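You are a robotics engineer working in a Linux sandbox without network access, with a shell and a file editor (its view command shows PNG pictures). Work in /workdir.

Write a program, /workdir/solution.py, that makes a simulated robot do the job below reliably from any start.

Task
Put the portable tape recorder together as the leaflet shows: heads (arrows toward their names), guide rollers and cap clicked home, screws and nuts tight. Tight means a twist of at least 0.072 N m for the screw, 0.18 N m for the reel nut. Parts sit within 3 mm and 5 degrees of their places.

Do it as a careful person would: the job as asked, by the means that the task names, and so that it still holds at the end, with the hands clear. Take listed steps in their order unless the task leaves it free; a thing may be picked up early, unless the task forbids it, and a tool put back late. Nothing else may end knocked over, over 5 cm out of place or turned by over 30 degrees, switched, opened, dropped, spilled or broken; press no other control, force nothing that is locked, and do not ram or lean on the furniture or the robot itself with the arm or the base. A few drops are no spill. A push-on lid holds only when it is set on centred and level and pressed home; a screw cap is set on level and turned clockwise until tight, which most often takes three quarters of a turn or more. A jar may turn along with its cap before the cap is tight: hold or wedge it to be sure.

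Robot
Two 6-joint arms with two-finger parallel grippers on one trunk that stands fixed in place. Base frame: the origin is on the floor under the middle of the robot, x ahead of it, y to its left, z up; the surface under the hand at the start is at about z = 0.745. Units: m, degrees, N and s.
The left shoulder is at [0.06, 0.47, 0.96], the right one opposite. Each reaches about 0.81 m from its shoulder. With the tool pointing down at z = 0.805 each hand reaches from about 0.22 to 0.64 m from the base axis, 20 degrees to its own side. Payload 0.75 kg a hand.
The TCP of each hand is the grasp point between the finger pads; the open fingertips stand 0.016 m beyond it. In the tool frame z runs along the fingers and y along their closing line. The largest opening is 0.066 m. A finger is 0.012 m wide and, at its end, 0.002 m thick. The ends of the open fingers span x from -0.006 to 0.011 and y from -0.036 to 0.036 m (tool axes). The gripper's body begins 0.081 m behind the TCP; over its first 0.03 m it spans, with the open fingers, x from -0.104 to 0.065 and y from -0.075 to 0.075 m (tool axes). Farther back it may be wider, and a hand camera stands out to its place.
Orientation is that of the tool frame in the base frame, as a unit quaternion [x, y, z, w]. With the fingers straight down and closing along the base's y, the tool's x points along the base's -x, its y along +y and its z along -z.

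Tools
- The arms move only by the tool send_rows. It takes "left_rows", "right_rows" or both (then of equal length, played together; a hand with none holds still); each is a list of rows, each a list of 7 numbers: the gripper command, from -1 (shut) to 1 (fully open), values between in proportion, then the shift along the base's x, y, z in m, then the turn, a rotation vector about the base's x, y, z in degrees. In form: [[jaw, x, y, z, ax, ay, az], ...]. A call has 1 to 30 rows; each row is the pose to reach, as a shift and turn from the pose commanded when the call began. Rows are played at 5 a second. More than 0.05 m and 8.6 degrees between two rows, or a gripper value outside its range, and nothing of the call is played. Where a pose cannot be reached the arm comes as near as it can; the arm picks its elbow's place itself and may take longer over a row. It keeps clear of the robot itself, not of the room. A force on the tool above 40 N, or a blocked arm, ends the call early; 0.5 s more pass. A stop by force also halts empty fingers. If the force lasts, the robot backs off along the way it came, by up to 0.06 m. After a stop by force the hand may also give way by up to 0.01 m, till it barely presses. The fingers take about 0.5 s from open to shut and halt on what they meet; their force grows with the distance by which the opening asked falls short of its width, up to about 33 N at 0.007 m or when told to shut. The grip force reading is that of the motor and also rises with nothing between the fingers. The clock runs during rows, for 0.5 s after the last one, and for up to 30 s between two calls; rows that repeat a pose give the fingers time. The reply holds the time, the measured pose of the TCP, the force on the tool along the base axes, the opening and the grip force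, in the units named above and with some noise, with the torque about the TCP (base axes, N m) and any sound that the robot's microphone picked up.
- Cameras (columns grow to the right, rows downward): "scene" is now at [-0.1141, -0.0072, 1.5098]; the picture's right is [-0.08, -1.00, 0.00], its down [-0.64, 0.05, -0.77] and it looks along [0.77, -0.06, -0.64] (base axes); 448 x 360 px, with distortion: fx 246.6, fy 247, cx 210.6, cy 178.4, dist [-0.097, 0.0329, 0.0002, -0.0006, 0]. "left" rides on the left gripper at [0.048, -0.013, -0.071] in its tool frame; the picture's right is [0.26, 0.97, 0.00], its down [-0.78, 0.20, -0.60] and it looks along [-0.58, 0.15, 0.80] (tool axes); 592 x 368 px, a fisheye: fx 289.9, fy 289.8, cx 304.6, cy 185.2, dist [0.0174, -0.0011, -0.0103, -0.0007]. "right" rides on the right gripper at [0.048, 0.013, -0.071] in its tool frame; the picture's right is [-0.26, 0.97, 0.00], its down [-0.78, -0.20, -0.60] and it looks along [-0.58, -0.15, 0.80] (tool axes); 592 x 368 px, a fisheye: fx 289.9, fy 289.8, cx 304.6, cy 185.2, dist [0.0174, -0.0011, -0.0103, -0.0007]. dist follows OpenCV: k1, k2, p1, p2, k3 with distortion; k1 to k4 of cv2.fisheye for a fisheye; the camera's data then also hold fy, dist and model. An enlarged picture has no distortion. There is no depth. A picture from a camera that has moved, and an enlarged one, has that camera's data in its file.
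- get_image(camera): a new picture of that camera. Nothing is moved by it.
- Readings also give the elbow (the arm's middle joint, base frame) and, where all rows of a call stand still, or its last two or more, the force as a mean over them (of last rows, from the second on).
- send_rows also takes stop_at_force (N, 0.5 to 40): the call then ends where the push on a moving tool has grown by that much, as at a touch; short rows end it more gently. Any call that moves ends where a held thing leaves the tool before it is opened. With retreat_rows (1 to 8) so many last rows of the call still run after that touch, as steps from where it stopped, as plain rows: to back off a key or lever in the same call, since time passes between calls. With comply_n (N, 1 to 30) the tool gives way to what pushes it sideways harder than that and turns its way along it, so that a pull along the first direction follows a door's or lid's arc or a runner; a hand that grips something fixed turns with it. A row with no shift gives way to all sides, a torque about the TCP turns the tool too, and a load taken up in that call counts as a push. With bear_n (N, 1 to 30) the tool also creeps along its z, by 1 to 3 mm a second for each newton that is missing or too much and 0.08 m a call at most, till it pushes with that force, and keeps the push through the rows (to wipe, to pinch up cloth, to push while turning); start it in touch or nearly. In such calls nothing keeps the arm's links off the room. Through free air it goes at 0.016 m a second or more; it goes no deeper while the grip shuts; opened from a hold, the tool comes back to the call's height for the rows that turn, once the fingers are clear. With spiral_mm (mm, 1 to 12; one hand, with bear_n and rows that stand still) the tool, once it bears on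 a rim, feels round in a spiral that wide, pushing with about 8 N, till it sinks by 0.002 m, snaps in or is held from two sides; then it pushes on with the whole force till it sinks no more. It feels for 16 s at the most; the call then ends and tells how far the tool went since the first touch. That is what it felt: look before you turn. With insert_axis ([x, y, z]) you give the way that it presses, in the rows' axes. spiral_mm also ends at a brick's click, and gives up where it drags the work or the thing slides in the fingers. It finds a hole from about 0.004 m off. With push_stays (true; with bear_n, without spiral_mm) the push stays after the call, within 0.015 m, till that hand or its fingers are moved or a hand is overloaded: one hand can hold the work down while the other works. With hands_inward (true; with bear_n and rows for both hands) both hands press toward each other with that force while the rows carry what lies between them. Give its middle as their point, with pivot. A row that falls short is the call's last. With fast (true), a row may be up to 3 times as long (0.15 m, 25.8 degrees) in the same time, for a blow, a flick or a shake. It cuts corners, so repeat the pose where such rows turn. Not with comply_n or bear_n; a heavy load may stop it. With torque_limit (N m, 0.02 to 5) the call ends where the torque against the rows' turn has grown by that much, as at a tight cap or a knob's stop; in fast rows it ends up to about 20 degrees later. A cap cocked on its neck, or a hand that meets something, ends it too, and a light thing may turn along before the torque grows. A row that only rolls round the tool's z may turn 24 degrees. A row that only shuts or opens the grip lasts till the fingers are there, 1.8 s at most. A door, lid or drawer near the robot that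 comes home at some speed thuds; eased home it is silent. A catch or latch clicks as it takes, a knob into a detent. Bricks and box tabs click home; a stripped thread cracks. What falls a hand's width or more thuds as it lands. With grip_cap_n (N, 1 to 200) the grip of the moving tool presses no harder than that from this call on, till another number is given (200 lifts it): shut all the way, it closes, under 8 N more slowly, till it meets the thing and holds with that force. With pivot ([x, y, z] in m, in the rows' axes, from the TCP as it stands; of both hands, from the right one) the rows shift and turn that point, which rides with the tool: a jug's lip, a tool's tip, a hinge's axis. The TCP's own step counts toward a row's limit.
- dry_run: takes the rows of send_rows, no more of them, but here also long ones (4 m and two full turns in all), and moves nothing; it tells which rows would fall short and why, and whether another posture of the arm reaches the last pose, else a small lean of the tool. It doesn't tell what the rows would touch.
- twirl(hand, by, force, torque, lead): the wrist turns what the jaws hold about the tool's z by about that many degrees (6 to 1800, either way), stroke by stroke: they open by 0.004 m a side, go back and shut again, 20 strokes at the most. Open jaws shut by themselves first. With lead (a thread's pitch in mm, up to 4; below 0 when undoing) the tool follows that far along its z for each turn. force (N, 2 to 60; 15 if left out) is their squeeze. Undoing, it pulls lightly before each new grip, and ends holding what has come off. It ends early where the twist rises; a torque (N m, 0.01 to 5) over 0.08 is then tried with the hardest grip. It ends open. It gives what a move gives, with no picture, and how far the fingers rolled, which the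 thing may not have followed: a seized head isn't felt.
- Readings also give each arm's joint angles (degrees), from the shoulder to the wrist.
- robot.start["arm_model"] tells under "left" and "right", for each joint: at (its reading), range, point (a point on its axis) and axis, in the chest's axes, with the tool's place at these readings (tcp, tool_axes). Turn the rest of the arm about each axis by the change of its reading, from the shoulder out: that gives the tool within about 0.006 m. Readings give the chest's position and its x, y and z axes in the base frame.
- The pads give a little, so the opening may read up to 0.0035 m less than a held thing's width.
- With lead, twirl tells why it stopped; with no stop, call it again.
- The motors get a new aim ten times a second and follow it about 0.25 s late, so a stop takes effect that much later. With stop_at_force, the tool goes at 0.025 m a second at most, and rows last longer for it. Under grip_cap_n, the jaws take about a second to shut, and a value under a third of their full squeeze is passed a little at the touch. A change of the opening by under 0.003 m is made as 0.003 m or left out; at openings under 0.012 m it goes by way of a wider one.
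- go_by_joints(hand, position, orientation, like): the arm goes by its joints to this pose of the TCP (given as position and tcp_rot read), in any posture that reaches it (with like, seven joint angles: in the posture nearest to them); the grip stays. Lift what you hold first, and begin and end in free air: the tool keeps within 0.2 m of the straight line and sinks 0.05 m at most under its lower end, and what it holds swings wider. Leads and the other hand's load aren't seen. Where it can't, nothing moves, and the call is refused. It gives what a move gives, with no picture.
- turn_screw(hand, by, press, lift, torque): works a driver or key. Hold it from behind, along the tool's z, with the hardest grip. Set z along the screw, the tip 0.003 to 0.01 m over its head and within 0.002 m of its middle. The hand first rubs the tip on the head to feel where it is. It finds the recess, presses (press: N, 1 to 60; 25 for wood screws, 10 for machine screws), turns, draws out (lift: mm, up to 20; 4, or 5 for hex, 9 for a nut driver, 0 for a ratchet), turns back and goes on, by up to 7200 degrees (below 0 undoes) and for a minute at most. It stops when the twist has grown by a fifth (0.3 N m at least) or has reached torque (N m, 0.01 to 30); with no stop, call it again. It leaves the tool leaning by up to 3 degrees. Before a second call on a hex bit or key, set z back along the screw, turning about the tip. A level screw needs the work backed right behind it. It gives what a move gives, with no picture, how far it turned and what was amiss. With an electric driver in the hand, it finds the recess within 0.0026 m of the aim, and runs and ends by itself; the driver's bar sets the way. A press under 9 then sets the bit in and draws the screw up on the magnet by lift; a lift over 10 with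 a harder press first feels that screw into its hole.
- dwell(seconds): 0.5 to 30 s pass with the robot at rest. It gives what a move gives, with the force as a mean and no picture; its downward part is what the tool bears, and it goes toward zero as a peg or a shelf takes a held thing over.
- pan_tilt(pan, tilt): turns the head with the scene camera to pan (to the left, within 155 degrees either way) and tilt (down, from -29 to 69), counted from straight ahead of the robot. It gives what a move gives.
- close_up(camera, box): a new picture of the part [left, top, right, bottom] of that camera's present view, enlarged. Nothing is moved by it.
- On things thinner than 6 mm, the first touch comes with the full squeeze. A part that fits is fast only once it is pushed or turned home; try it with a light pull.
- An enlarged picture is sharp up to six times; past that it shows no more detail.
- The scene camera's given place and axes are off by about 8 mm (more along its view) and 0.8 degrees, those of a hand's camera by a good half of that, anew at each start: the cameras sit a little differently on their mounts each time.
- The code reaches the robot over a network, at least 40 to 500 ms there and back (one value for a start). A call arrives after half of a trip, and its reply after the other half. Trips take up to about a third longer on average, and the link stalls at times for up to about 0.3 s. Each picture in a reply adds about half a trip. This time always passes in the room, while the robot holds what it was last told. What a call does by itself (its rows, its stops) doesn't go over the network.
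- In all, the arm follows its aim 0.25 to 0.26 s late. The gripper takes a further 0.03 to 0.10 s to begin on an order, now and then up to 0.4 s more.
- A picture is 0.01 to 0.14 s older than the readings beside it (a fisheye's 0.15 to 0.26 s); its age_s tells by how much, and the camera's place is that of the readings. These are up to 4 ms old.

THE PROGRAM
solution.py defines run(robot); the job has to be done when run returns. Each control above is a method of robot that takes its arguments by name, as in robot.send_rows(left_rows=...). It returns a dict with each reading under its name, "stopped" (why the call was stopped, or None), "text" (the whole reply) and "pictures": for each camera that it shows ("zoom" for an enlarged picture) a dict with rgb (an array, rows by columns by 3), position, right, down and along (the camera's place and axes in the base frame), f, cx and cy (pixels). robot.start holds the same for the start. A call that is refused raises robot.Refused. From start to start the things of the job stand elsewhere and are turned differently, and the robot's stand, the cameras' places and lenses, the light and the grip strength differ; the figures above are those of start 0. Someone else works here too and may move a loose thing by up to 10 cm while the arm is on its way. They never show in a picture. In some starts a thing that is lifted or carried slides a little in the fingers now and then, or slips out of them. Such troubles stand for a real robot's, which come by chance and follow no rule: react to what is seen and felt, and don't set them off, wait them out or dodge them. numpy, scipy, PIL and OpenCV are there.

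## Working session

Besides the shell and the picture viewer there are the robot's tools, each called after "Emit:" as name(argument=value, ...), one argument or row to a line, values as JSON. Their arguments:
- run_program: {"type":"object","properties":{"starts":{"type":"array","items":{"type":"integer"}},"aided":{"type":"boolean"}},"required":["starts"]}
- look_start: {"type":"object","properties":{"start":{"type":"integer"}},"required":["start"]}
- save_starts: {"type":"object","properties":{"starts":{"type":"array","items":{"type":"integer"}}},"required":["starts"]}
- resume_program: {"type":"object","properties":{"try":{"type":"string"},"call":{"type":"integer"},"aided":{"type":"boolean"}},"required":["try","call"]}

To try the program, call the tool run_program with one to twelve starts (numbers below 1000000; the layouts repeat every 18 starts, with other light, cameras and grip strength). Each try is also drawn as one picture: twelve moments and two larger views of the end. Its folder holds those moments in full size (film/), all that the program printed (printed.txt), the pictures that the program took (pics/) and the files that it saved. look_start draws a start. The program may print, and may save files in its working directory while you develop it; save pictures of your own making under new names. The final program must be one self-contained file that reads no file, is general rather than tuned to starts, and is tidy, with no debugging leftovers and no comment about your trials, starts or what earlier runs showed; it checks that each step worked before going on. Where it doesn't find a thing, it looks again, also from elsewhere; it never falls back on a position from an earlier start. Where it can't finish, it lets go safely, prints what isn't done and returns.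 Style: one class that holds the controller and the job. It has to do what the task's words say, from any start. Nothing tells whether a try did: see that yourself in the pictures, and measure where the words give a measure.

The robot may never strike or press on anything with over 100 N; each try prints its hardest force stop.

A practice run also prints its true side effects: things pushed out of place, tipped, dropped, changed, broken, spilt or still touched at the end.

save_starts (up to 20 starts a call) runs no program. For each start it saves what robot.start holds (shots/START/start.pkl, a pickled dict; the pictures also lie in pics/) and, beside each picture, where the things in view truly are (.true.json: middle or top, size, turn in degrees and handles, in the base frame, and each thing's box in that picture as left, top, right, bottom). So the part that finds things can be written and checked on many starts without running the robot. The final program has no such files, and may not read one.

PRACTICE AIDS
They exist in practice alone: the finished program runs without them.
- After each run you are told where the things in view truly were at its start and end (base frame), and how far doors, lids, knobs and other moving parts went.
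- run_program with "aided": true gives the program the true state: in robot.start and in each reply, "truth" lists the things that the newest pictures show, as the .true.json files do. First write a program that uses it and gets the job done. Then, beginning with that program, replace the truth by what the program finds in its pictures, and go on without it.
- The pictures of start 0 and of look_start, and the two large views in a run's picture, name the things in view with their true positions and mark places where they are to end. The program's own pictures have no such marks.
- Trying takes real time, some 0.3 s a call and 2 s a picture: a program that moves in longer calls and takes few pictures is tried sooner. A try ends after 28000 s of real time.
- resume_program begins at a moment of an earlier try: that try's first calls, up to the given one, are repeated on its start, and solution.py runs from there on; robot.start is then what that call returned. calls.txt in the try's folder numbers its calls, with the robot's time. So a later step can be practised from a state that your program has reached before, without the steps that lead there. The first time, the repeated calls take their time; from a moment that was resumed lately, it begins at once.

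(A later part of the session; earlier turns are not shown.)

```bash
cd /workdir; cat dev/src/b_shapes.py
```

```text
# ---------------------------------------------------------------- shapes
# A shape is a list of pieces. A piece has edges to look for (rows of two ends, the normals of the two faces that meet
# there, and whether the edge is sharp), or it is a convex lump that hides things, or a painted patch.

def piece(points, edges=np.zeros((0, 13)), planes=None, paint=None, facing=None):
    return [SimpleNamespace(points=points, edges=edges, planes=planes, paint=paint, facing=facing)]


def disc(radius, x=0, y=0, corners=24):
    angle = np.arange(corners) * 2 * np.pi / corners
    return np.c_[x + radius * np.cos(angle), y + radius * np.sin(angle)]


def oblong(x0, x1, y0, y1):
    return np.array([[x0, y0], [x1, y0], [x1, y1], [x0, y1]], float)


def level(outline, z):
    return np.c_[outline, np.full(len(outline), float(z))] * MM


def lump(points, paint=None):
    return piece(points, planes=np.unique(ConvexHull(points).equations.round(6), axis=0), paint=paint)


def core(radius, z0, z1, paint=None, x=0, y=0):
    """The inside of a turned body: it hides and is painted, but has no edges of its own."""
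    ring = disc(radius - 0.1, x, y, 32 if radius > 20 else 16)
    return lump(np.vstack([level(ring, z0), level(ring, z1)]), paint)


def mark(outline, z, paint=None):
    """A closed line on a face that looks up."""
    ring = level(outline, z)
    up = np.tile((0., 0., 1.), (len(ring), 1))
    return piece(ring, np.c_[ring, np.roll(ring, -1, 0), up, up, up[:, 2]], paint=paint, facing=up[0])


def loft(low, high, paint=None, rims=(True, True), creases=True):
    """The convex body between two level rings of corners that run anticlockwise."""
    next_low, next_high, one = np.roll(low, -1, 0), np.roll(high, -1, 0), np.ones((len(low), 1))
    side = unit(np.cross(next_low - low, high - low))
    before = np.roll(side, 1, 0)
    edges = [np.c_[low, high, side, before, creases & ((side * before).sum(1) < 0.8)]]
    if rims[0]:
        edges.append(np.c_[low, next_low, side, one * (0, 0, -1), one * creases])
    if rims[1]:
        edges.append(np.c_[high, next_high, side, one * (0, 0, 1), one * creases])
    body = lump(np.vstack([low, high]), paint)
    body[0].edges = np.vstack(edges)
    return body


def prism(outline, z0, z1, paint=None, **options):
    return loft(level(outline, z0), level(outline, z1), paint, **options)


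def lathe(profile, x=0, y=0):
    """The edges of a turned surface. Its profile (radius, z) has the material on its left; its ends are not edges."""
    profile = np.array(profile, float)
    corners = int(np.clip(12 * np.sqrt(profile[:, 0].max()), 20, 96))
    angle, one = (np.arange(corners) + 0.5) * 2 * np.pi / corners, np.ones((corners, 1))
    steps = unit(np.diff(profile, axis=0))
    faces = [np.c_[dz * np.cos(angle), dz * np.sin(angle), -dr * one] for dr, dz in steps]
    rings = [level(disc(radius, x, y, corners), z) for radius, z in profile]
    edges = [np.c_[rings[i], np.roll(rings[i], -1, 0), faces[i - 1], faces[i], one] for i in range(1, len(steps))]
    edges += [np.c_[rings[i], rings[i + 1], faces[i], np.roll(faces[i], 1, 0), 0 * one]
              for i in range(len(steps)) if steps[i, 1] > 0.1]
    return piece(np.vstack(rings), np.vstack(edges))


def placed(shape, pose):
    axes, moved = pose[:3, :3], []
    for old in shape:
        edges, planes = old.edges, old.planes
        edges = np.c_[carry(pose, edges[:, :3]), carry(pose, edges[:, 3:6]),
                      edges[:, 6:9] @ axes.T, edges[:, 9:12] @ axes.T, edges[:, 12]]
        if planes is not None:
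            normals = planes[:, :3] @ axes.T
            planes = np.c_[normals, planes[:, 3] - normals @ pose[:3, 3]]
        moved += piece(carry(pose, old.points), edges, planes, old.paint, None if old.facing is None else axes @ old.facing)
    return moved


def lumps(shape):
    return [each for each in shape if each.planes is not None]


def corners_of(shape):
    return np.vstack([each.points for each in lumps(shape)])


def barrel(radius, z0, z1):
    return [(0, z0), (radius - 0.8, z0), (radius, z0 + 0.8), (radius, z1 - 0.8), (radius - 0.8, z1)]


def bore(radius, top):
    return [(radius + 0.8, top), (radius, top - 0.8), (radius, top - 5)]


def pin(radius, z0, z1, x, y):
    return (lathe([(radius, z0), (radius, z1 - 1), (radius - 1, z1), (0, z1)], x, y)
            + core(radius, z0, z1 - 0.9, None, x, y))


def head_shape(paint):
    half = [(1.5, -8.7), (3.8, -8.3), (6.4, -7.2), (8.4, -5.4), (9, -3.5), (9, 8.8)]
    body = prism(np.array(half + [(-x, y) for x, y in half[::-1]]), 0, 18, paint)
    peg = lathe([(0, -8), (2.1, -8), (3.87, -6.3), (3.87, 0)]) + core(3.87, -6.4, 0, "white") + core(2.1, -7.9, -6, "white")
    return body + peg + mark([(0, -6), (5, 4), (-5, 4)], 18, "red")


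def cover_shape():
    holes = mark(disc(3.15, -64), 34) + mark(disc(3.15, 64), 34)
    walls = prism(oblong(-75, -72, -16.5, 16.5), 0, 34, "dark") + prism(oblong(72, 75, -16.5, 16.5), 0, 34, "dark")
    for wall in walls:
        wall.edges = wall.edges[np.minimum(wall.edges[:, 2], wall.edges[:, 5]) < 30 * MM]
    top = prism(oblong(-75, 75, -16.5, 16.5), 31, 34, "dark", rims=(False, True))
    back = prism(oblong(-75, 75, 14, 16.5), 0, 31, "dark", rims=(True, False))
    return top + walls + back + holes


def reel_shape():
    shape = lathe([(9, 11)] + bore(4.3, 11)) + core(63.5, 9.8, 10.1, "steel") + core(22, 0.1, 10)
    for z in (1.3, 11):
        shape += lathe([(55, z - 1.3), (63.5, z - 1.3), (63.5, z), (55, z)])
    outer, inner = np.radians(np.linspace(15.75, 104.25, 12)), np.radians(np.linspace(91.5, 28.5, 8))
    window = mark(np.r_[np.c_[np.cos(outer), np.sin(outer)] * 55, np.c_[np.cos(inner), np.sin(inner)] * 21.2], 11, "gap")
    return shape + [each for angle in (0, 120, 240) for each in placed(window, turn("z", angle))]


def guide_shape():
    profile = barrel(12.5, 0, 18)
    profile[3:3] = [(12.5, 2.1), (10.4, 2.8), (10.4, 15.2), (12.5, 15.9)]
    return (lathe(profile + bore(3.2, 18))
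            + core(12.5, 0.9, 2, "white") + core(10.4, 1, 17, "white") + core(12.5, 16, 17.1, "white"))


def recorder_shape():
    """In the recorder's frame: the middle of the deck, x to the right and y to the back."""
    shape = mark(oblong(-148, 148, -103, 103), 0, "deck")
    shape += lump(np.vstack([level(oblong(-150, 150, -105, 105), z) for z in (-69.5, -2.5)]
                            + [level(oblong(-148, 148, -103, 103), 0)]), "dark")
    shape += lump(np.vstack([level(oblong(-50, 115, -117, -105), z) for z in (-46, -22)]))
    shape += prism(oblong(-89, 53, -73, -47), 0, 8, "dark")
    for side in (-1, 1):
        shape += lathe([(3.9, 0), (3.9, 23.5), (0, 23.5)], 72 * side, 42) + core(3.9, 0, 23.4, None, 72 * side, 42)
        shape += pin(2.6, 23.5, 36.5, 72 * side, 42) + pin(2.92, 0, 17.3, 126 * side, -50)
        shape += mark(disc(2.87, 140.4 * side, 95), 0) + mark(disc(2.87, 140.4 * side, -95), 0)
    shape += pin(2.92, 0, 22, 85, -57) + pin(2.92, 0, 24, 85, -81)
    for x in (-52, -18, 16):
        shape += mark(disc(4.07, x, -60), 8)
    for x in (-82, 46):
        shape += lathe([(6.5, 8), (6.5, 30.7), (0, 30.7)], x, -60) + core(6.5, 8, 30.6, None, x, -60)
        shape += mark(disc(2.45, x, -60), 30.7)
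    for x0, x1 in ((-69, -35), (-35, -1.4), (-1.4, 33)):
        shape += mark(oblong(x0, x1, -91.6, -82.1), 0)
    return shape


def finger_rings(gap, side, z, margin=0.0):
    """A finger's cross-section (mm) at a height z of the tool frame; its tip is at z = 16."""
    back = 16 - z
    inner, outer = gap / 2 + 0.094 * back - margin, gap / 2 + 1.57 + 0.443 * back + margin
    return oblong(-2.08 - 0.358 * back - margin, 7.9 + 0.19 * back + margin, *sorted((side * inner, side * outer)))


def fingers_shape(gap, length=38, margin=0.0):
    return [each for side in (-1, 1) for each in loft(
        level(finger_rings(gap, side, 16 - length, margin), 16 - length),
        level(finger_rings(gap, side, 16, margin), 16 + margin), rims=(False, True), creases=False)]


def hand_points(gap):
    """Points all over the hand in the tool frame: those near the fingertips, and the rest."""
    def rim(ring, z, count):
        return np.vstack([level(np.linspace(a, b, count, endpoint=False), z) for a, b in zip(ring, np.roll(ring, -1, 0))])

    tips = [rim(finger_rings(gap, side, z), z, 2 + (z < 10)) for side in (-1, 1) for z in (16, 12, 8, 3, -3, -10)]
    rest = [rim(finger_rings(gap, side, z), z, 3) for side in (-1, 1) for z in (-20, -32, -44, -56)]
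    rest += [rim(oblong(-20, 20, -75, 75), z, 8) for z in (-81, -100)]
    rest += [rim(oblong(46, 65, -22, 22), z, 3) for z in (-73, -92)]
    rest += [rim(oblong(x - 10, x, -22, 22), z, 3) for x, z in ((-95, -96), (-75, -104), (-55, -113), (-104, -117))]
    rest += [rim(oblong(-32, 32, -32, 32), z, 2) for z in (-130, -170, -210)]
    return np.vstack(tips), np.vstack(rest)


# ---------------------------------------------------------------- parts
# A part's frame lies on its axis with z up as it is fitted. It is gripped across `width` at the height `grip`, leads
# with the end at `lead`, and looks the same to the fingers at `spins` turns about its axis.

def kind(shape, width, grip, spins=36, lead=0, lying=None, flips=False, offset=0, scale=None):
    corners = corners_of(shape)
    middle = (corners[:, 2].min() + corners[:, 2].max()) / 2
    rests = [] if lead or lying == 81 else [np.eye(4)]
    if lying:
        rests += [turn("y", lying) @ turn("z", side) for side in ((0, 180) if lead else (0,))]
    if flips:
        rests.append(turn("y", 180))
    rests = [shift(z=-carry(rest, corners - (0, 0, middle))[:, 2].min() / MM) @ rest @ shift(z=-middle / MM) for rest in rests]
    radius = np.linalg.norm(corners - (0, 0, middle), axis=1).max()
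    return SimpleNamespace(shape=shape, width=width, grip=grip, spins=spins, lead=lead, rests=rests, offset=offset,
                           middle=np.array([0, 0, middle]), radius=radius, scale=scale or radius / MM)


KINDS = {
    "erase head": kind(head_shape("dark"), 18, 11, 4, -8, 90, True),
    "record head": kind(head_shape("silver"), 18, 11, 4, -8, 90, True),
    "playback head": kind(head_shape("gold"), 18, 11, 4, -8, 90, True),
    "head cover": kind(cover_shape(), 33, 29, 1, scale=35),
    "screw": kind(lathe([(0, 0), (1.65, 0), (2.5, 0.85), (2.5, 15), (4.5, 15), (4.5, 19.5), (4, 20), (0, 20)])
                  + core(2.5, 0.3, 15, "steel") + core(4.5, 15, 19.6, "steel"), 9, 17.5, lying=81, flips=True, scale=7),
    "capstan sleeve": kind(lathe(barrel(7, 0, 20) + bore(3.3, 20)) + core(7, 0.5, 19.1, "gold")
                           + mark(disc(3.3), 19.2, "dark"), 14, 13, lying=90),
    "pinch roller": kind(lathe(barrel(14, 1, 15) + [(7.5, 15), (7.5, 15.2), (6.7, 16)] + bore(3.3, 16))
                         + core(14, 1.5, 14.3, "dark") + core(7.5, 0, 15.1) + mark(disc(7.5), 15.2, "gold")
                         + mark(disc(3.3), 15.2, "dark"), 28, 10, lying=90),
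    "roller cap": kind(lathe(barrel(9, 0, 12) + [(0, 12)]) + core(9, 0.5, 11.3, "blue"), 18, 7.5, lying=90, flips=True),
    "guide roller": kind(guide_shape(), 25, 13, lying=90),
    "reel table": kind(lathe(barrel(27, 0, 14) + bore(4.3, 14)) + core(27, 0.5, 13.1, "dark"), 54, 9),
    "empty reel": kind(reel_shape(), 41.5, 8, 3, offset=42.75),
    "reel nut": kind(lathe([(0, 5), (13.1, 5), (13.1, 15), (3.27, 15), (3.27, 10)]) + core(13.1, 5, 14.8, "red")
                     + core(7, 0, 5, "red"), 26.5, 11, lying=90, flips=True),
}
CLUTTER = {
    "block": kind(prism(oblong(-100, 100, -18, 18), 0, 10, "gold"), 0, 0, 1, scale=35),
    "screwdriver": kind(placed(core(15, 75, 90, "red") + core(16, 15, 75, "dark") + core(14, -10, 15, "red")
                               + core(3, -115, -10, "steel"), turn("y", 90)), 0, 0, 1, scale=30),
}
RECORDER = kind(recorder_shape(), 0, 0, 1, scale=120)


def seat(name, x, y, z, mouth, task):
    """A part's place in the recorder's frame, and the height at which it meets its pin or hole."""
    return SimpleNamespace(name=name, pose=shift(x, y, z), mouth=mouth, task=task)


LEAFLET = [
    seat("erase head", -52, -60, 8, 8, "click"), seat("record head", -18, -60, 8, 8, "click"),
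    seat("playback head", 16, -60, 8, 8, "click"), seat("head cover", -18, -60, 0, 31, "set"),
    seat("screw", -82, -60, 19, 34, "screw"), seat("screw", 46, -60, 19, 34, "screw"),
    seat("capstan sleeve", 85, -57, 0, 22, "set"), seat("pinch roller", 85, -81, 0, 24, "set"),
    seat("roller cap", 85, -81, 16, 24, "click"),
    seat("guide roller", -126, -50, 0, 17.3, "click"), seat("guide roller", 126, -50, 0, 17.3, "click"),
    seat("reel table", -72, 42, 0, 36.5, "set"), seat("reel table", 72, 42, 0, 36.5, "set"),
    seat("empty reel", -72, 42, 14, 36.5, "set"), seat("empty reel", 72, 42, 14, 36.5, "set"),
    seat("reel nut", -72, 42, 25, 36.5, "screw"), seat("reel nut", 72, 42, 25, 36.5, "screw"),
]
```

```bash
cd /workdir; cat dev/src/c_vision.py; cat dev/dbg.py dev/t_surv.py
```

```text
# ---------------------------------------------------------------- fitting shapes to edges
# A view is a pinhole picture with the camera's pose, and with screens: shapes in the world that hide things from it.

def make_view(picture, pose, screens=()):
    return SimpleNamespace(rgb=picture["rgb"], f=picture["f"], centre=np.array([picture["cx"], picture["cy"]]),
                           size=np.array(picture["rgb"].shape[1::-1]), pose=pose, screens=list(screens), maps={})


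def camera_pose(picture):
    u, _, v = np.linalg.svd(np.array([picture["right"], picture["down"], picture["along"]], float).T)
    return frame(u @ v, picture["position"])


def project(view, points):
    """Pixels of points in the camera's frame."""
    return points[..., :2] / np.maximum(points[..., 2:], 1e-3) * view.f + view.centre


def pixels(view, points):
    """Pixels of points in the world."""
    return project(view, carry(inv(view.pose), points))


def ground(view, pixel, height):
    """Where the rays through pixels meet a level plane."""
    flat = (np.asarray(pixel, float) - view.centre) / view.f
    ray = np.concatenate([flat, np.ones_like(flat[..., :1])], -1) @ view.pose[:3, :3].T
    return view.pose[:3, 3] + ray * (height - view.pose[2, 3]) / np.minimum(ray[..., 2:], -1e-3)


def hidden(points, eye, shape):
    gone, rays = np.zeros(len(points), bool), points - eye
    length = np.linalg.norm(rays, axis=1)
    for body in lumps(shape):
        middle = body.points.mean(0)
        miss = (middle - eye) @ (middle - eye) - (rays @ (middle - eye) / length) ** 2
        near = np.flatnonzero(~gone & (miss < ((body.points - middle) ** 2).sum(1).max()))
        if len(near):
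            rate = rays[near] @ body.planes[:, :3].T
            share = -(body.planes[:, 3] + 1.5e-4 + body.planes[:, :3] @ eye) / np.where(abs(rate) < 1e-12, 1e-12, rate)
            gone[near] = np.where(rate < 0, share, 0).max(1) < np.where(rate >= 0, share, 1).min(1).clip(max=1)
    return gone


def outline(view, shape, pose, step=5, most=500):
    """Evenly spaced points on a shape's visible edges and their directions, in the shape's frame."""
    edges, local = np.vstack([each.edges for each in shape]), inv(view.pose) @ pose
    eye = inv(local)[:3, 3]
    first, second = (((eye - edges[:, :3]) * edges[:, i:i + 3]).sum(1) > 0 for i in (6, 9))
    edges = edges[np.where(edges[:, 12] > 0, first | second, first != second)]
    run = edges[:, 3:6] - edges[:, :3]
    cuts = np.ceil(np.linalg.norm(run, axis=1) / (4 * MM)).astype(int).clip(1)
    edge = np.repeat(np.arange(len(edges)), cuts)
    run = (run / cuts[:, None])[edge]
    start = edges[edge, :3] + run * (np.arange(len(edge)) - np.repeat(np.cumsum(cuts) - cuts, cuts))[:, None]
    ends = carry(local, start), carry(local, start + run)
    a, b = (project(view, end) for end in ends)
    shown = (np.minimum(ends[0][:, 2], ends[1][:, 2]) > 0.015) & (abs(a + b - view.size) < view.size + 40).all(1)
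    length = np.linalg.norm(b - a, axis=1) * shown
    total = np.cumsum(length)
    if length.sum() < step:
        return np.zeros((0, 3)), np.zeros((0, 3))
    step = max(step, total[-1] / most)
    marks = np.arange(step / 2, total[-1], step)
    at = np.searchsorted(total, marks)
    points = start[at] + run[at] * (1 - (total[at] - marks) / length[at])[:, None]
    seen = (abs(2 * project(view, carry(local, points)) - view.size) < view.size - 8).all(1)
    seen[seen] = ~hidden(points[seen], eye, shape)
    seen[seen] = ~hidden(carry(pose, points[seen]), view.pose[:3, 3], view.screens)
    return points[seen], unit(run[at][seen])


def tones(view):
    if "tones" not in view.maps:
        view.maps["tones"] = cv2.GaussianBlur(np.sqrt(view.rgb.astype(np.float32) + 6) * 12, (0, 0), 0.8)
    return view.maps["tones"]


def across(view, local, points, directions):
    """The pixels of edge points and the edges' normals in the picture."""
    spots = project(view, carry(local, points))
    along = unit(project(view, carry(local, points + 1e-4 * directions)) - spots)
    return spots, np.c_[-along[:, 1], along[:, 0]]


def slopes(view, local, points, normals):
    """How far (px) each point moves along its normal for a step of the shape."""
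    seen = carry(local, points)
    gain = np.c_[normals, -(normals * seen[:, :2]).sum(1) / seen[:, 2]] * (view.f / seen[:, 2:]) @ local[:3, :3]
    return np.c_[gain, np.cross(points, gain)]


def probe(view, spots, normals, reach):
    """The strongest edges along each normal: their offsets (px) and strengths (0 to 1)."""
    steps, along, profiles = np.arange(-reach - 2, reach + 3, dtype=np.float32), normals[:, ::-1] * (1, -1), []
    for aside in (-2, 0, 2):
        grid = ((spots + aside * along)[:, None] + steps[:, None] * normals[:, None]).astype(np.float32)
        profiles.append(cv2.remap(tones(view), grid, None, cv2.INTER_LINEAR, borderMode=cv2.BORDER_REPLICATE))
    mean = sum(profiles) / 3
    rise = np.sqrt(((mean[:, 2:] - mean[:, :-2]) ** 2).mean(2)) / 2
    skew = np.sqrt(((profiles[2] - profiles[0])[:, 2:-2] ** 2).mean(2)) / 4
    before, here, after = rise[:, :-2], rise[:, 1:-1], rise[:, 2:]
    offsets = steps[2:-2] + (0.5 * (before - after) / np.minimum(before - 2 * here + after, -1e-6)).clip(-1, 1)
    strength = np.maximum(here - 1.5 * skew - 0.4, 0) * ((here > before) & (here >= after))
    best = np.argsort(-strength, 1)[:, :6]
    return np.take_along_axis(offsets, best, 1), np.take_along_axis(strength / (strength + 2), best, 1)


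def refine(view, shape, pose, prior, trust, reaches):
    """Pulls a shape's edges onto the picture's. Its score is the share of them that the picture bears out."""
    for reach in reaches:
        points, directions = outline(view, shape, pose, 4)
        if len(points) < 8:
            return SimpleNamespace(pose=pose, score=0.0, information=np.zeros((6, 6)), points=0)
        local = inv(view.pose) @ pose
        spots, normals = across(view, local, points, directions)
        offsets, strength = probe(view, spots, normals, reach)
        gain, step, home = slopes(view, local, points, normals), np.zeros(6), apart(pose, prior)
        rows = np.arange(len(points))
        for blur in np.geomspace(reach * 0.6, max(reach * 0.15, 0.8), 7):
            miss = offsets - (gain @ step)[:, None]
            likely = strength * np.exp(-0.5 * (miss / blur) ** 2)
            best = likely.argmax(1)
            weight = likely[rows, best] / (likely[rows, best] + 0.15) / max(blur, 1.5) ** 2 / 2
            information = gain.T @ (gain * weight[:, None])
            step = step + np.linalg.solve(information + trust, gain.T @ (weight * miss[rows, best]) + trust @ (home - step))
        pose = nudged(pose, step)
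    support = np.minimum(strength / 0.4, 1) * np.exp(-0.5 * ((offsets - (gain @ step)[:, None]) / 1.3) ** 2)
    return SimpleNamespace(pose=pose, score=support.max(1).mean(), information=information, points=len(points))


def edge_distances(view):
    """For eight directions, each half-size pixel's distance (px) from the nearest edge of that direction."""
    if "distances" not in view.maps:
        small = cv2.resize(tones(view), None, fx=0.5, fy=0.5, interpolation=cv2.INTER_AREA)
        gx, gy = cv2.Sobel(small, cv2.CV_32F, 1, 0), cv2.Sobel(small, cv2.CV_32F, 0, 1)
        channel = (gx * gx + gy * gy).argmax(2)[..., None]
        gx, gy = (np.take_along_axis(g, channel, 2)[..., 0] for g in (gx, gy))
        edges = cv2.Canny((gx * 4).astype(np.int16), (gy * 4).astype(np.int16), 45, 90, L2gradient=True) > 0
        sector = np.arctan2(gy, gx) * 8 / np.pi
        view.maps["distances"] = 2 * np.stack([
            cv2.distanceTransform(np.uint8(~edges | (abs(wrapped(sector - k, 8)) > 0.9)), cv2.DIST_L2, 3) for k in range(8)])
    return view.maps["distances"]


def seek(view, shape, pose, covariance, keep):
    """A few likely poses around a guess, by a random search that matches the directions of edges."""
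    points, directions = outline(view, shape, pose, 4, 160)
    if len(points) < 8:
        return []
    local, distances, chance = inv(view.pose) @ pose, edge_distances(view), np.random.default_rng(0)
    spots, normals = across(view, local, points, directions)
    sector = np.round(np.arctan2(normals[:, 1], normals[:, 0]) * 8 / np.pi).astype(int) % 8
    root = np.linalg.cholesky(covariance + 1e-14 * np.eye(6))
    gain = np.vstack([slopes(view, local, points, np.tile(axis, (len(points), 1))) @ root for axis in np.eye(2)])
    sway, modes = np.linalg.eigh(gain.T @ gain / len(points))
    root, sway = root @ modes, np.sqrt(np.maximum(sway, 1e-9))

    def misfit(draws, cap):
        steps = draws @ root.T
        axes = local[:3, :3] @ Rotation.from_rotvec(steps[:, 3:]).as_matrix()
        moved = points.astype(np.float32) @ axes.transpose(0, 2, 1).astype(np.float32)
        cell = ((project(view, moved + carry(local, steps[:, None, :3])) + 0.5) / 2).astype(np.int32)
        inside = cell.clip(0, (distances.shape[2] - 1, distances.shape[1] - 1))
        miss = np.minimum(distances[sector, inside[..., 1], inside[..., 0]] / cap, 1)
        return np.where((cell == inside).all(2), miss, 0.8).mean(1) + 0.004 * (draws ** 2).sum(1)

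    cap = np.clip(sway.max() / 2, 3, max(0.3 * np.sqrt(spots.var(0).sum()), 4))
    draws = chance.standard_normal((1000 * keep, 6)) * np.where(sway > 0.7 * cap, 1.3, 0.4)
    for count in (24, 10, keep):
        best = []
        for draw in draws[np.argsort(misfit(draws, cap))[:400]]:
            if len(best) < count and all(np.linalg.norm((draw - other) * sway) > 0.7 * cap for other in best):
                best.append(draw)
        jog = chance.standard_normal((60 * len(best), 6)) * np.minimum(0.3 * cap / sway, 0.7)
        jog[::60] = 0
        draws, cap = np.repeat(best, 60, 0) + jog, max(0.6 * cap, 3)
    return [nudged(pose, root @ draw) for draw in best]


def fit(view, shape, guess, covariance, keep=4):
    """The pose of a shape near a guess whose uncertainty is given in the shape's own frame."""
    trust = np.linalg.inv(covariance + 1e-12 * np.eye(6))
    starts = [guess] + (seek(view, shape, guess, covariance, keep) if keep else [])
    trials = [refine(view, shape, start, guess, trust, (9, 4)) for start in starts]
    steps = [apart(guess, trial.pose) for trial in trials]
    best = np.argmax([trial.score - 0.004 * step @ trust @ step for trial, step in zip(trials, steps)])
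    return refine(view, shape, trials[best].pose, guess, trust, (4, 3))


# ---------------------------------------------------------------- finding things by their colours

def sigmoid(x):
    return 0.5 + 0.5 * np.tanh(x / 2)


def tints(view):
    """Each pixel's lightness, redness and blueness, on a log scale."""
    logs = np.log(cv2.GaussianBlur(view.rgb.astype(np.float32), (0, 0), 1) + 6)
    return np.dstack([logs.mean(2), logs[..., 0] - logs[..., 1], logs[..., 2] - logs[..., 1]])


def mat_tint(view):
    """The tint of the green mat, which all other colours are measured against."""
    tint = tints(view)[::4, ::4].reshape(-1, 3)
    green = tint[(tint[:, 1] < -0.02) & (tint[:, 2] < 0.08) & (tint[:, 1] + tint[:, 2] < -0.15) & (tint[:, 0] > 3.7)]
    return np.median(green if len(green) else tint, 0)


def add_paints(view, mat):
    """Gives the view a map (0 to 1) of how well each pixel agrees with each paint."""
    tint = tints(view) - mat.astype(np.float32)
    bare = np.float32((np.hypot(tint[..., 1], tint[..., 2]) < 0.07) & (abs(tint[..., 0]) < 0.6))[..., None]
    small = cv2.resize(np.dstack([tint * bare, bare]), None, fx=1 / 8, fy=1 / 8, interpolation=cv2.INTER_AREA)
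    around = cv2.resize(cv2.GaussianBlur(small, (0, 0), 6), tuple(view.size))
    light, red, blue = np.moveaxis(tint - around[..., :3] / (around[..., 3:] + 0.03), 2, 0)
    green = np.exp(-(np.hypot(red, blue) / 0.08) ** 2)
    grey = np.exp(-(np.hypot(red - 0.15, blue - 0.17) / 0.22) ** 4) * (1 - green)
    dim, bright = sigmoid((-0.3 - light) / 0.12), sigmoid((light - 0.3) / 0.1)
    yellow = sigmoid((red - blue - 0.3) / 0.06) * sigmoid((-blue - 0.4 * red + 0.05) / 0.06)
    paints = {
        "mat": green, "gap": np.maximum(green, 0.5), "white": grey * bright, "deck": grey * (1 - dim),
        "dark": np.maximum(grey * (0.45 + 0.55 * dim) * (1 - 0.7 * bright), 0.6 * dim * green),
        "steel": np.maximum(grey, 0.3 * green), "silver": np.maximum(grey * (1 - 0.7 * dim), 0.4 * green),
        "gold": np.maximum(yellow, 0.4 * grey * bright), "red": sigmoid((red - 0.45) / 0.07) * (1 - yellow),
        "blue": sigmoid((blue - red - 0.45) / 0.08)}
    covered = np.zeros(green.shape, np.uint8)
    for body in lumps(view.screens):
        cv2.fillConvexPoly(covered, cv2.convexHull(np.int32(pixels(view, body.points).clip(-9999, 9999))), 1)
    view.paints = {name: np.where(covered, 0.45, paint).astype(np.float32) for name, paint in paints.items()}
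    view.light = light


def stencils(view, shape, pose, corner, zoom, size):
    """The masks of a shape's paints in a patch of the picture, and of the bare mat around it."""
    local, names, labels = inv(view.pose) @ pose, ["mat"], np.zeros((size, size), np.uint8)
    eye = inv(local)[:3, 3]
    bodies = sorted(lumps(shape), key=lambda body: -np.linalg.norm(body.points.mean(0) - eye))
    patches = [each for each in shape if each.facing is not None and each.facing @ (eye - each.points[0]) > 0]
    on_top = [body for body in bodies if patches and body.points[:, 2].min() >= patches[0].points[0, 2] - 1e-6]
    for each in bodies + patches + on_top:
        if each.paint:
            names += [each.paint] * (each.paint not in names)
            spots = np.int32((project(view, carry(local, each.points)) - corner) * zoom * 16)
            cv2.fillPoly(labels, [cv2.convexHull(spots) if each.facing is None else spots], names.index(each.paint), shift=4)
    masks = {name: labels == i for i, name in enumerate(names)}
    masks["mat"] &= cv2.dilate(labels, cv2.getStructuringElement(cv2.MORPH_ELLIPSE, (7, 7))) > 0
    weights = {name: mask.sum() ** 0.7 for name, mask in masks.items() if mask.any()}
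    total = sum(weights.values())
    return {name: np.float32(masks[name] * (weight / total / masks[name].sum())) for name, weight in weights.items()}


def match(view, thing, poses, reach):
    """Slides each of some poses with one middle over the level within reach (m): the best colour score and pose of each."""
    middle = carry(poses[0], thing.middle)
    depth = carry(inv(view.pose), middle)[2]
    zoom = min(18 * depth / (view.f * thing.radius) * max(1, thing.radius / 0.04) ** 0.5, 1)
    half = int(1.35 * thing.radius * view.f / depth * zoom) + 5
    slide = int(np.ceil(reach * view.f / depth * zoom))
    corner, side = pixels(view, middle) - half / zoom, 2 * (half + slide) + 1
    warp = np.c_[zoom * np.eye(2), slide - zoom * corner]
    patches, found = {}, []
    for pose in poses:
        score = 0
        for name, stencil in stencils(view, thing.shape, pose, corner, zoom, 2 * half + 1).items():
            if name not in patches:
                patches[name] = cv2.warpAffine(view.paints[name], warp, (side, side), borderValue=0.3)
            score = score + cv2.matchTemplate(patches[name], stencil, cv2.TM_CCORR)
        _, best, _, at = cv2.minMaxLoc(np.float32(np.atleast_2d(score)))
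        there = ground(view, pixels(view, middle) + (np.array(at) - slide) / zoom, middle[2])
        found.append((best, frame(origin=there - middle) @ pose))
    return found


def find(view, thing, place, reach, doubt, keep=0):
    """The best account of a thing resting within reach of a place, whichever way it lies; doubt is in mm and degrees."""
    found = []
    for rest in thing.rests:
        round_view = thing.spins > 4 and abs(rest[2, 2]) > 0.9
        yaws = [0] if round_view else np.arange(0, 120 if thing.spins == 3 else 360, 15 if thing.radius < 0.07 else 6)
        odd = 0.06 * (rest is not thing.rests[0] and abs(rest[2, 2] - thing.rests[0][2, 2]) > 0.1)
        found += [(score - odd, odd, pose) for score, pose in match(view, thing, frame(origin=place) @ turn("z", yaws) @ rest, reach)]
    found.sort(key=lambda each: -each[0])
    results = []
    for score, odd, pose in found[:5]:
        if score > found[0][0] - 0.08:
            middle = frame(origin=carry(pose, thing.middle))
            result = fit(view, thing.shape, pose, seen_from(inv(pose) @ middle, spread(*doubt)), keep)
            result.colour = match(view, thing, [result.pose], 0)[0][0] - odd
            results.append(result)
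    return max(results, key=lambda result: result.colour + 0.6 * result.score)


def candidates(view, thing, height, allowed, count):
    """Places on a level where a blob of a thing's size and main paint stands out."""
    paint = view.paints[max(lumps(thing.shape), key=lambda body: bool(body.paint) * np.ptp(body.points, axis=0).sum()).paint
                        if thing is not RECORDER else "deck"]
    size = thing.scale * MM * view.f / np.linalg.norm(ground(view, view.size / 2, height) - view.pose[:3, 3])
    zoom = min(6 / size, 1)
    small = cv2.resize(paint * allowed, None, fx=zoom, fy=zoom, interpolation=cv2.INTER_AREA)
    whole = cv2.resize(paint, None, fx=zoom, fy=zoom, interpolation=cv2.INTER_AREA)
    contrast = cv2.GaussianBlur(small, (0, 0), 0.5 * size * zoom) - cv2.GaussianBlur(whole, (0, 0), 1.3 * size * zoom)
    places = []
    for _ in range(count):
        _, peak, _, at = cv2.minMaxLoc(contrast)
        if peak > 0.03:
            cv2.circle(contrast, at, int(1.5 * size * zoom), 0, -1)
            places.append(np.r_[ground(view, (np.array(at) + 0.5) / zoom, height + thing.rests[0][2, 3] + 5 * MM)[:2], height])
    return places


def silhouette(view, shape, pose, margin=2):
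    mask = np.zeros(view.size[::-1], np.uint8)
    for body in lumps(shape):
        cv2.fillConvexPoly(mask, cv2.convexHull(np.int32(pixels(view, carry(pose, body.points)))), 1)
    return cv2.dilate(mask, np.ones((2 * margin + 1,) * 2, np.uint8)) > 0


def stitch(tiles, f=1200):
    """One picture from enlargements that a resting camera took."""
    corners = np.array([(np.array([(0, 0), tile["rgb"].shape[1::-1]]) - (tile["cx"], tile["cy"])) * f / tile["f"] for tile in tiles])
    low, size = corners[:, 0].min(0), np.ptp(corners, axis=(0, 1)).astype(int)
    total = np.zeros((size[1], size[0], 4), np.float32)
    for tile, corner in zip(tiles, corners[:, 0]):
        weight = np.minimum.outer(*(np.minimum(np.arange(n), np.arange(n)[::-1]) for n in tile["rgb"].shape[:2]))
        weight = weight.clip(0.01, 20)[..., None]
        layer = np.dstack([tile["rgb"] * weight, weight]).astype(np.float32)
        total += cv2.warpAffine(layer, np.c_[np.eye(2) * f / tile["f"], corner - low], tuple(size))
    return dict(tiles[0], rgb=np.uint8(total[..., :3] / total[..., 3:].clip(1e-6)), f=f, cx=-low[0], cy=-low[1])


def table_mask(view):
    """The pixels of the table top, with what lies on it."""
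    bare = cv2.morphologyEx(np.uint8((view.paints["mat"] > 0.5) & (view.light > -0.6)), cv2.MORPH_OPEN, np.ones((9, 9), np.uint8))
    _, labels, stats, _ = cv2.connectedComponentsWithStats(bare)
    areas = stats[1:, cv2.CC_STAT_AREA]
    large = np.isin(labels, 1 + np.flatnonzero(areas > 0.1 * areas.max()))
    return cv2.fillConvexPoly(np.zeros_like(bare), cv2.convexHull(cv2.findNonZero(np.uint8(large))), 1) > 0


def find_recorder(view):
    places = candidates(view, RECORDER, TABLE, table_mask(view), 3)
    found = [find(view, RECORDER, place, 0.12, (8, 2), 4) for place in places]
    return max(found, key=lambda result: result.colour + result.score, default=None)


def find_things(view, wanted, height, allowed):
    """The likeliest poses for a list of kinds' names, large things first, with no two in the same place."""
    things, allowed, taken = {**KINDS, **CLUTTER}, allowed.copy(), []
    for large in (True, False):
        options = []
        for name in sorted(set(wanted)):
            thing = things[name]
            if (thing.radius > 0.025) == large:
                for place in candidates(view, thing, height, allowed, wanted.count(name) + (3 if large else 6)):
                    result = find(view, thing, place, 0.8 * thing.radius, (2, (0.7, 0.7, 6)))
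                    options.append((result.colour + 0.4 * result.score, name, result))
        for merit, name, result in sorted(options, key=lambda option: -option[0]):
            mask = silhouette(view, things[name].shape, result.pose)
            missing = wanted.count(name) > sum(other == name for other, _ in taken)
            if missing and merit > 0.68 and mask.any() and allowed[mask].mean() > 0.6:
                taken.append((name, result))
                allowed &= ~mask
    return taken, allowed
import sys,pickle,time,glob,json; sys.path.insert(0,'/workdir/dev')
from main import *
import main
np.set_printoptions(precision=2,suppress=True,linewidth=200)
def sheet(ims,cols,name='/workdir/dev/m.png',size=None):
    if size: ims=[cv2.resize(i,size,interpolation=cv2.INTER_AREA) for i in ims]
    h=max(i.shape[0] for i in ims);w=max(i.shape[1] for i in ims);M=np.zeros((h*((len(ims)+cols-1)//cols),w*cols,3),np.uint8)
    for k,i in enumerate(ims): M[h*(k//cols):,w*(k%cols):][:i.shape[0],:i.shape[1]]=i
    cv2.imwrite(name,M[...,::-1])
def draw(view,shape,pose,im=None,col=(255,0,0),r=12):
    im=(np.sqrt(view.rgb/255)*255).astype(np.uint8) if im is None else im
    p,_=outline(view,shape,pose,4,2000)
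    for u in pixels(view,carry(pose,p)): cv2.circle(im,tuple(np.round(u*16).astype(int).tolist()),r,col,-1,cv2.LINE_AA,4)
    return im
def truth_of(s):
    th={}
    for f in glob.glob(f'/workdir/shots/{s%18}/pics/*.true.json'):
        d=json.load(open(f));d=d if isinstance(d,list) else d.get('things',d)
        for t in d: th[(t['name'],tuple(t['centre']))]=t
    return list(th.values())
from dbg import *
ims=[]
for s in map(int,sys.argv[1:]):
    L=pickle.load(open(f'runs/009_start{s}/log.pkl','rb'));pic=stitch([l['pic'] for l in L if l['tag']=='tile']);t0=time.time()
    v=make_view(pic,camera_pose(pic));add_paints(v,mat_tint(v));r=find_recorder(v);T=truth_of(s)
    t=[t for t in T if 'tape' in t['name']][0];R=frame(origin=[*t['centre'][:2],TABLE+DECK])@turn('z',t['yaw'])@shift(0,5.5)
    print(s,'rec',round(r.colour,2),round(r.score,2),apart(R,r.pose)*[1e3,1e3,1e3,57,57,57],round(time.time()-t0,1))
    v.pose=R@inv(r.pose)@v.pose;im=draw(v,RECORDER.shape,R)
    found,left=find_things(v,[x.name for x in LEAFLET]+list(CLUTTER),TABLE,table_mask(v)&~silhouette(v,RECORDER.shape,R))
    out=[]
    for n,f in found:
        k={**KINDS,**CLUTTER}[n];c=carry(f.pose,k.middle);e=min([np.linalg.norm(c[:2]-t['centre'][:2])*1e3 for t in T if t['name']==n],default=-1)
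        out.append(f"{''.join(w[:2] for w in n.split())}:{f.colour:.2f}/{f.score:.2f}/{e:.0f}");draw(v,k.shape,f.pose,im);cv2.putText(im,n[:6],tuple(np.int32(pixels(v,c)+(15,-15)).tolist()),0,.6,(255,255,0),2)
    print('  ',len(found),' '.join(out),round(time.time()-t0,1));ims.append(im)
sheet(ims[:2],1)
```

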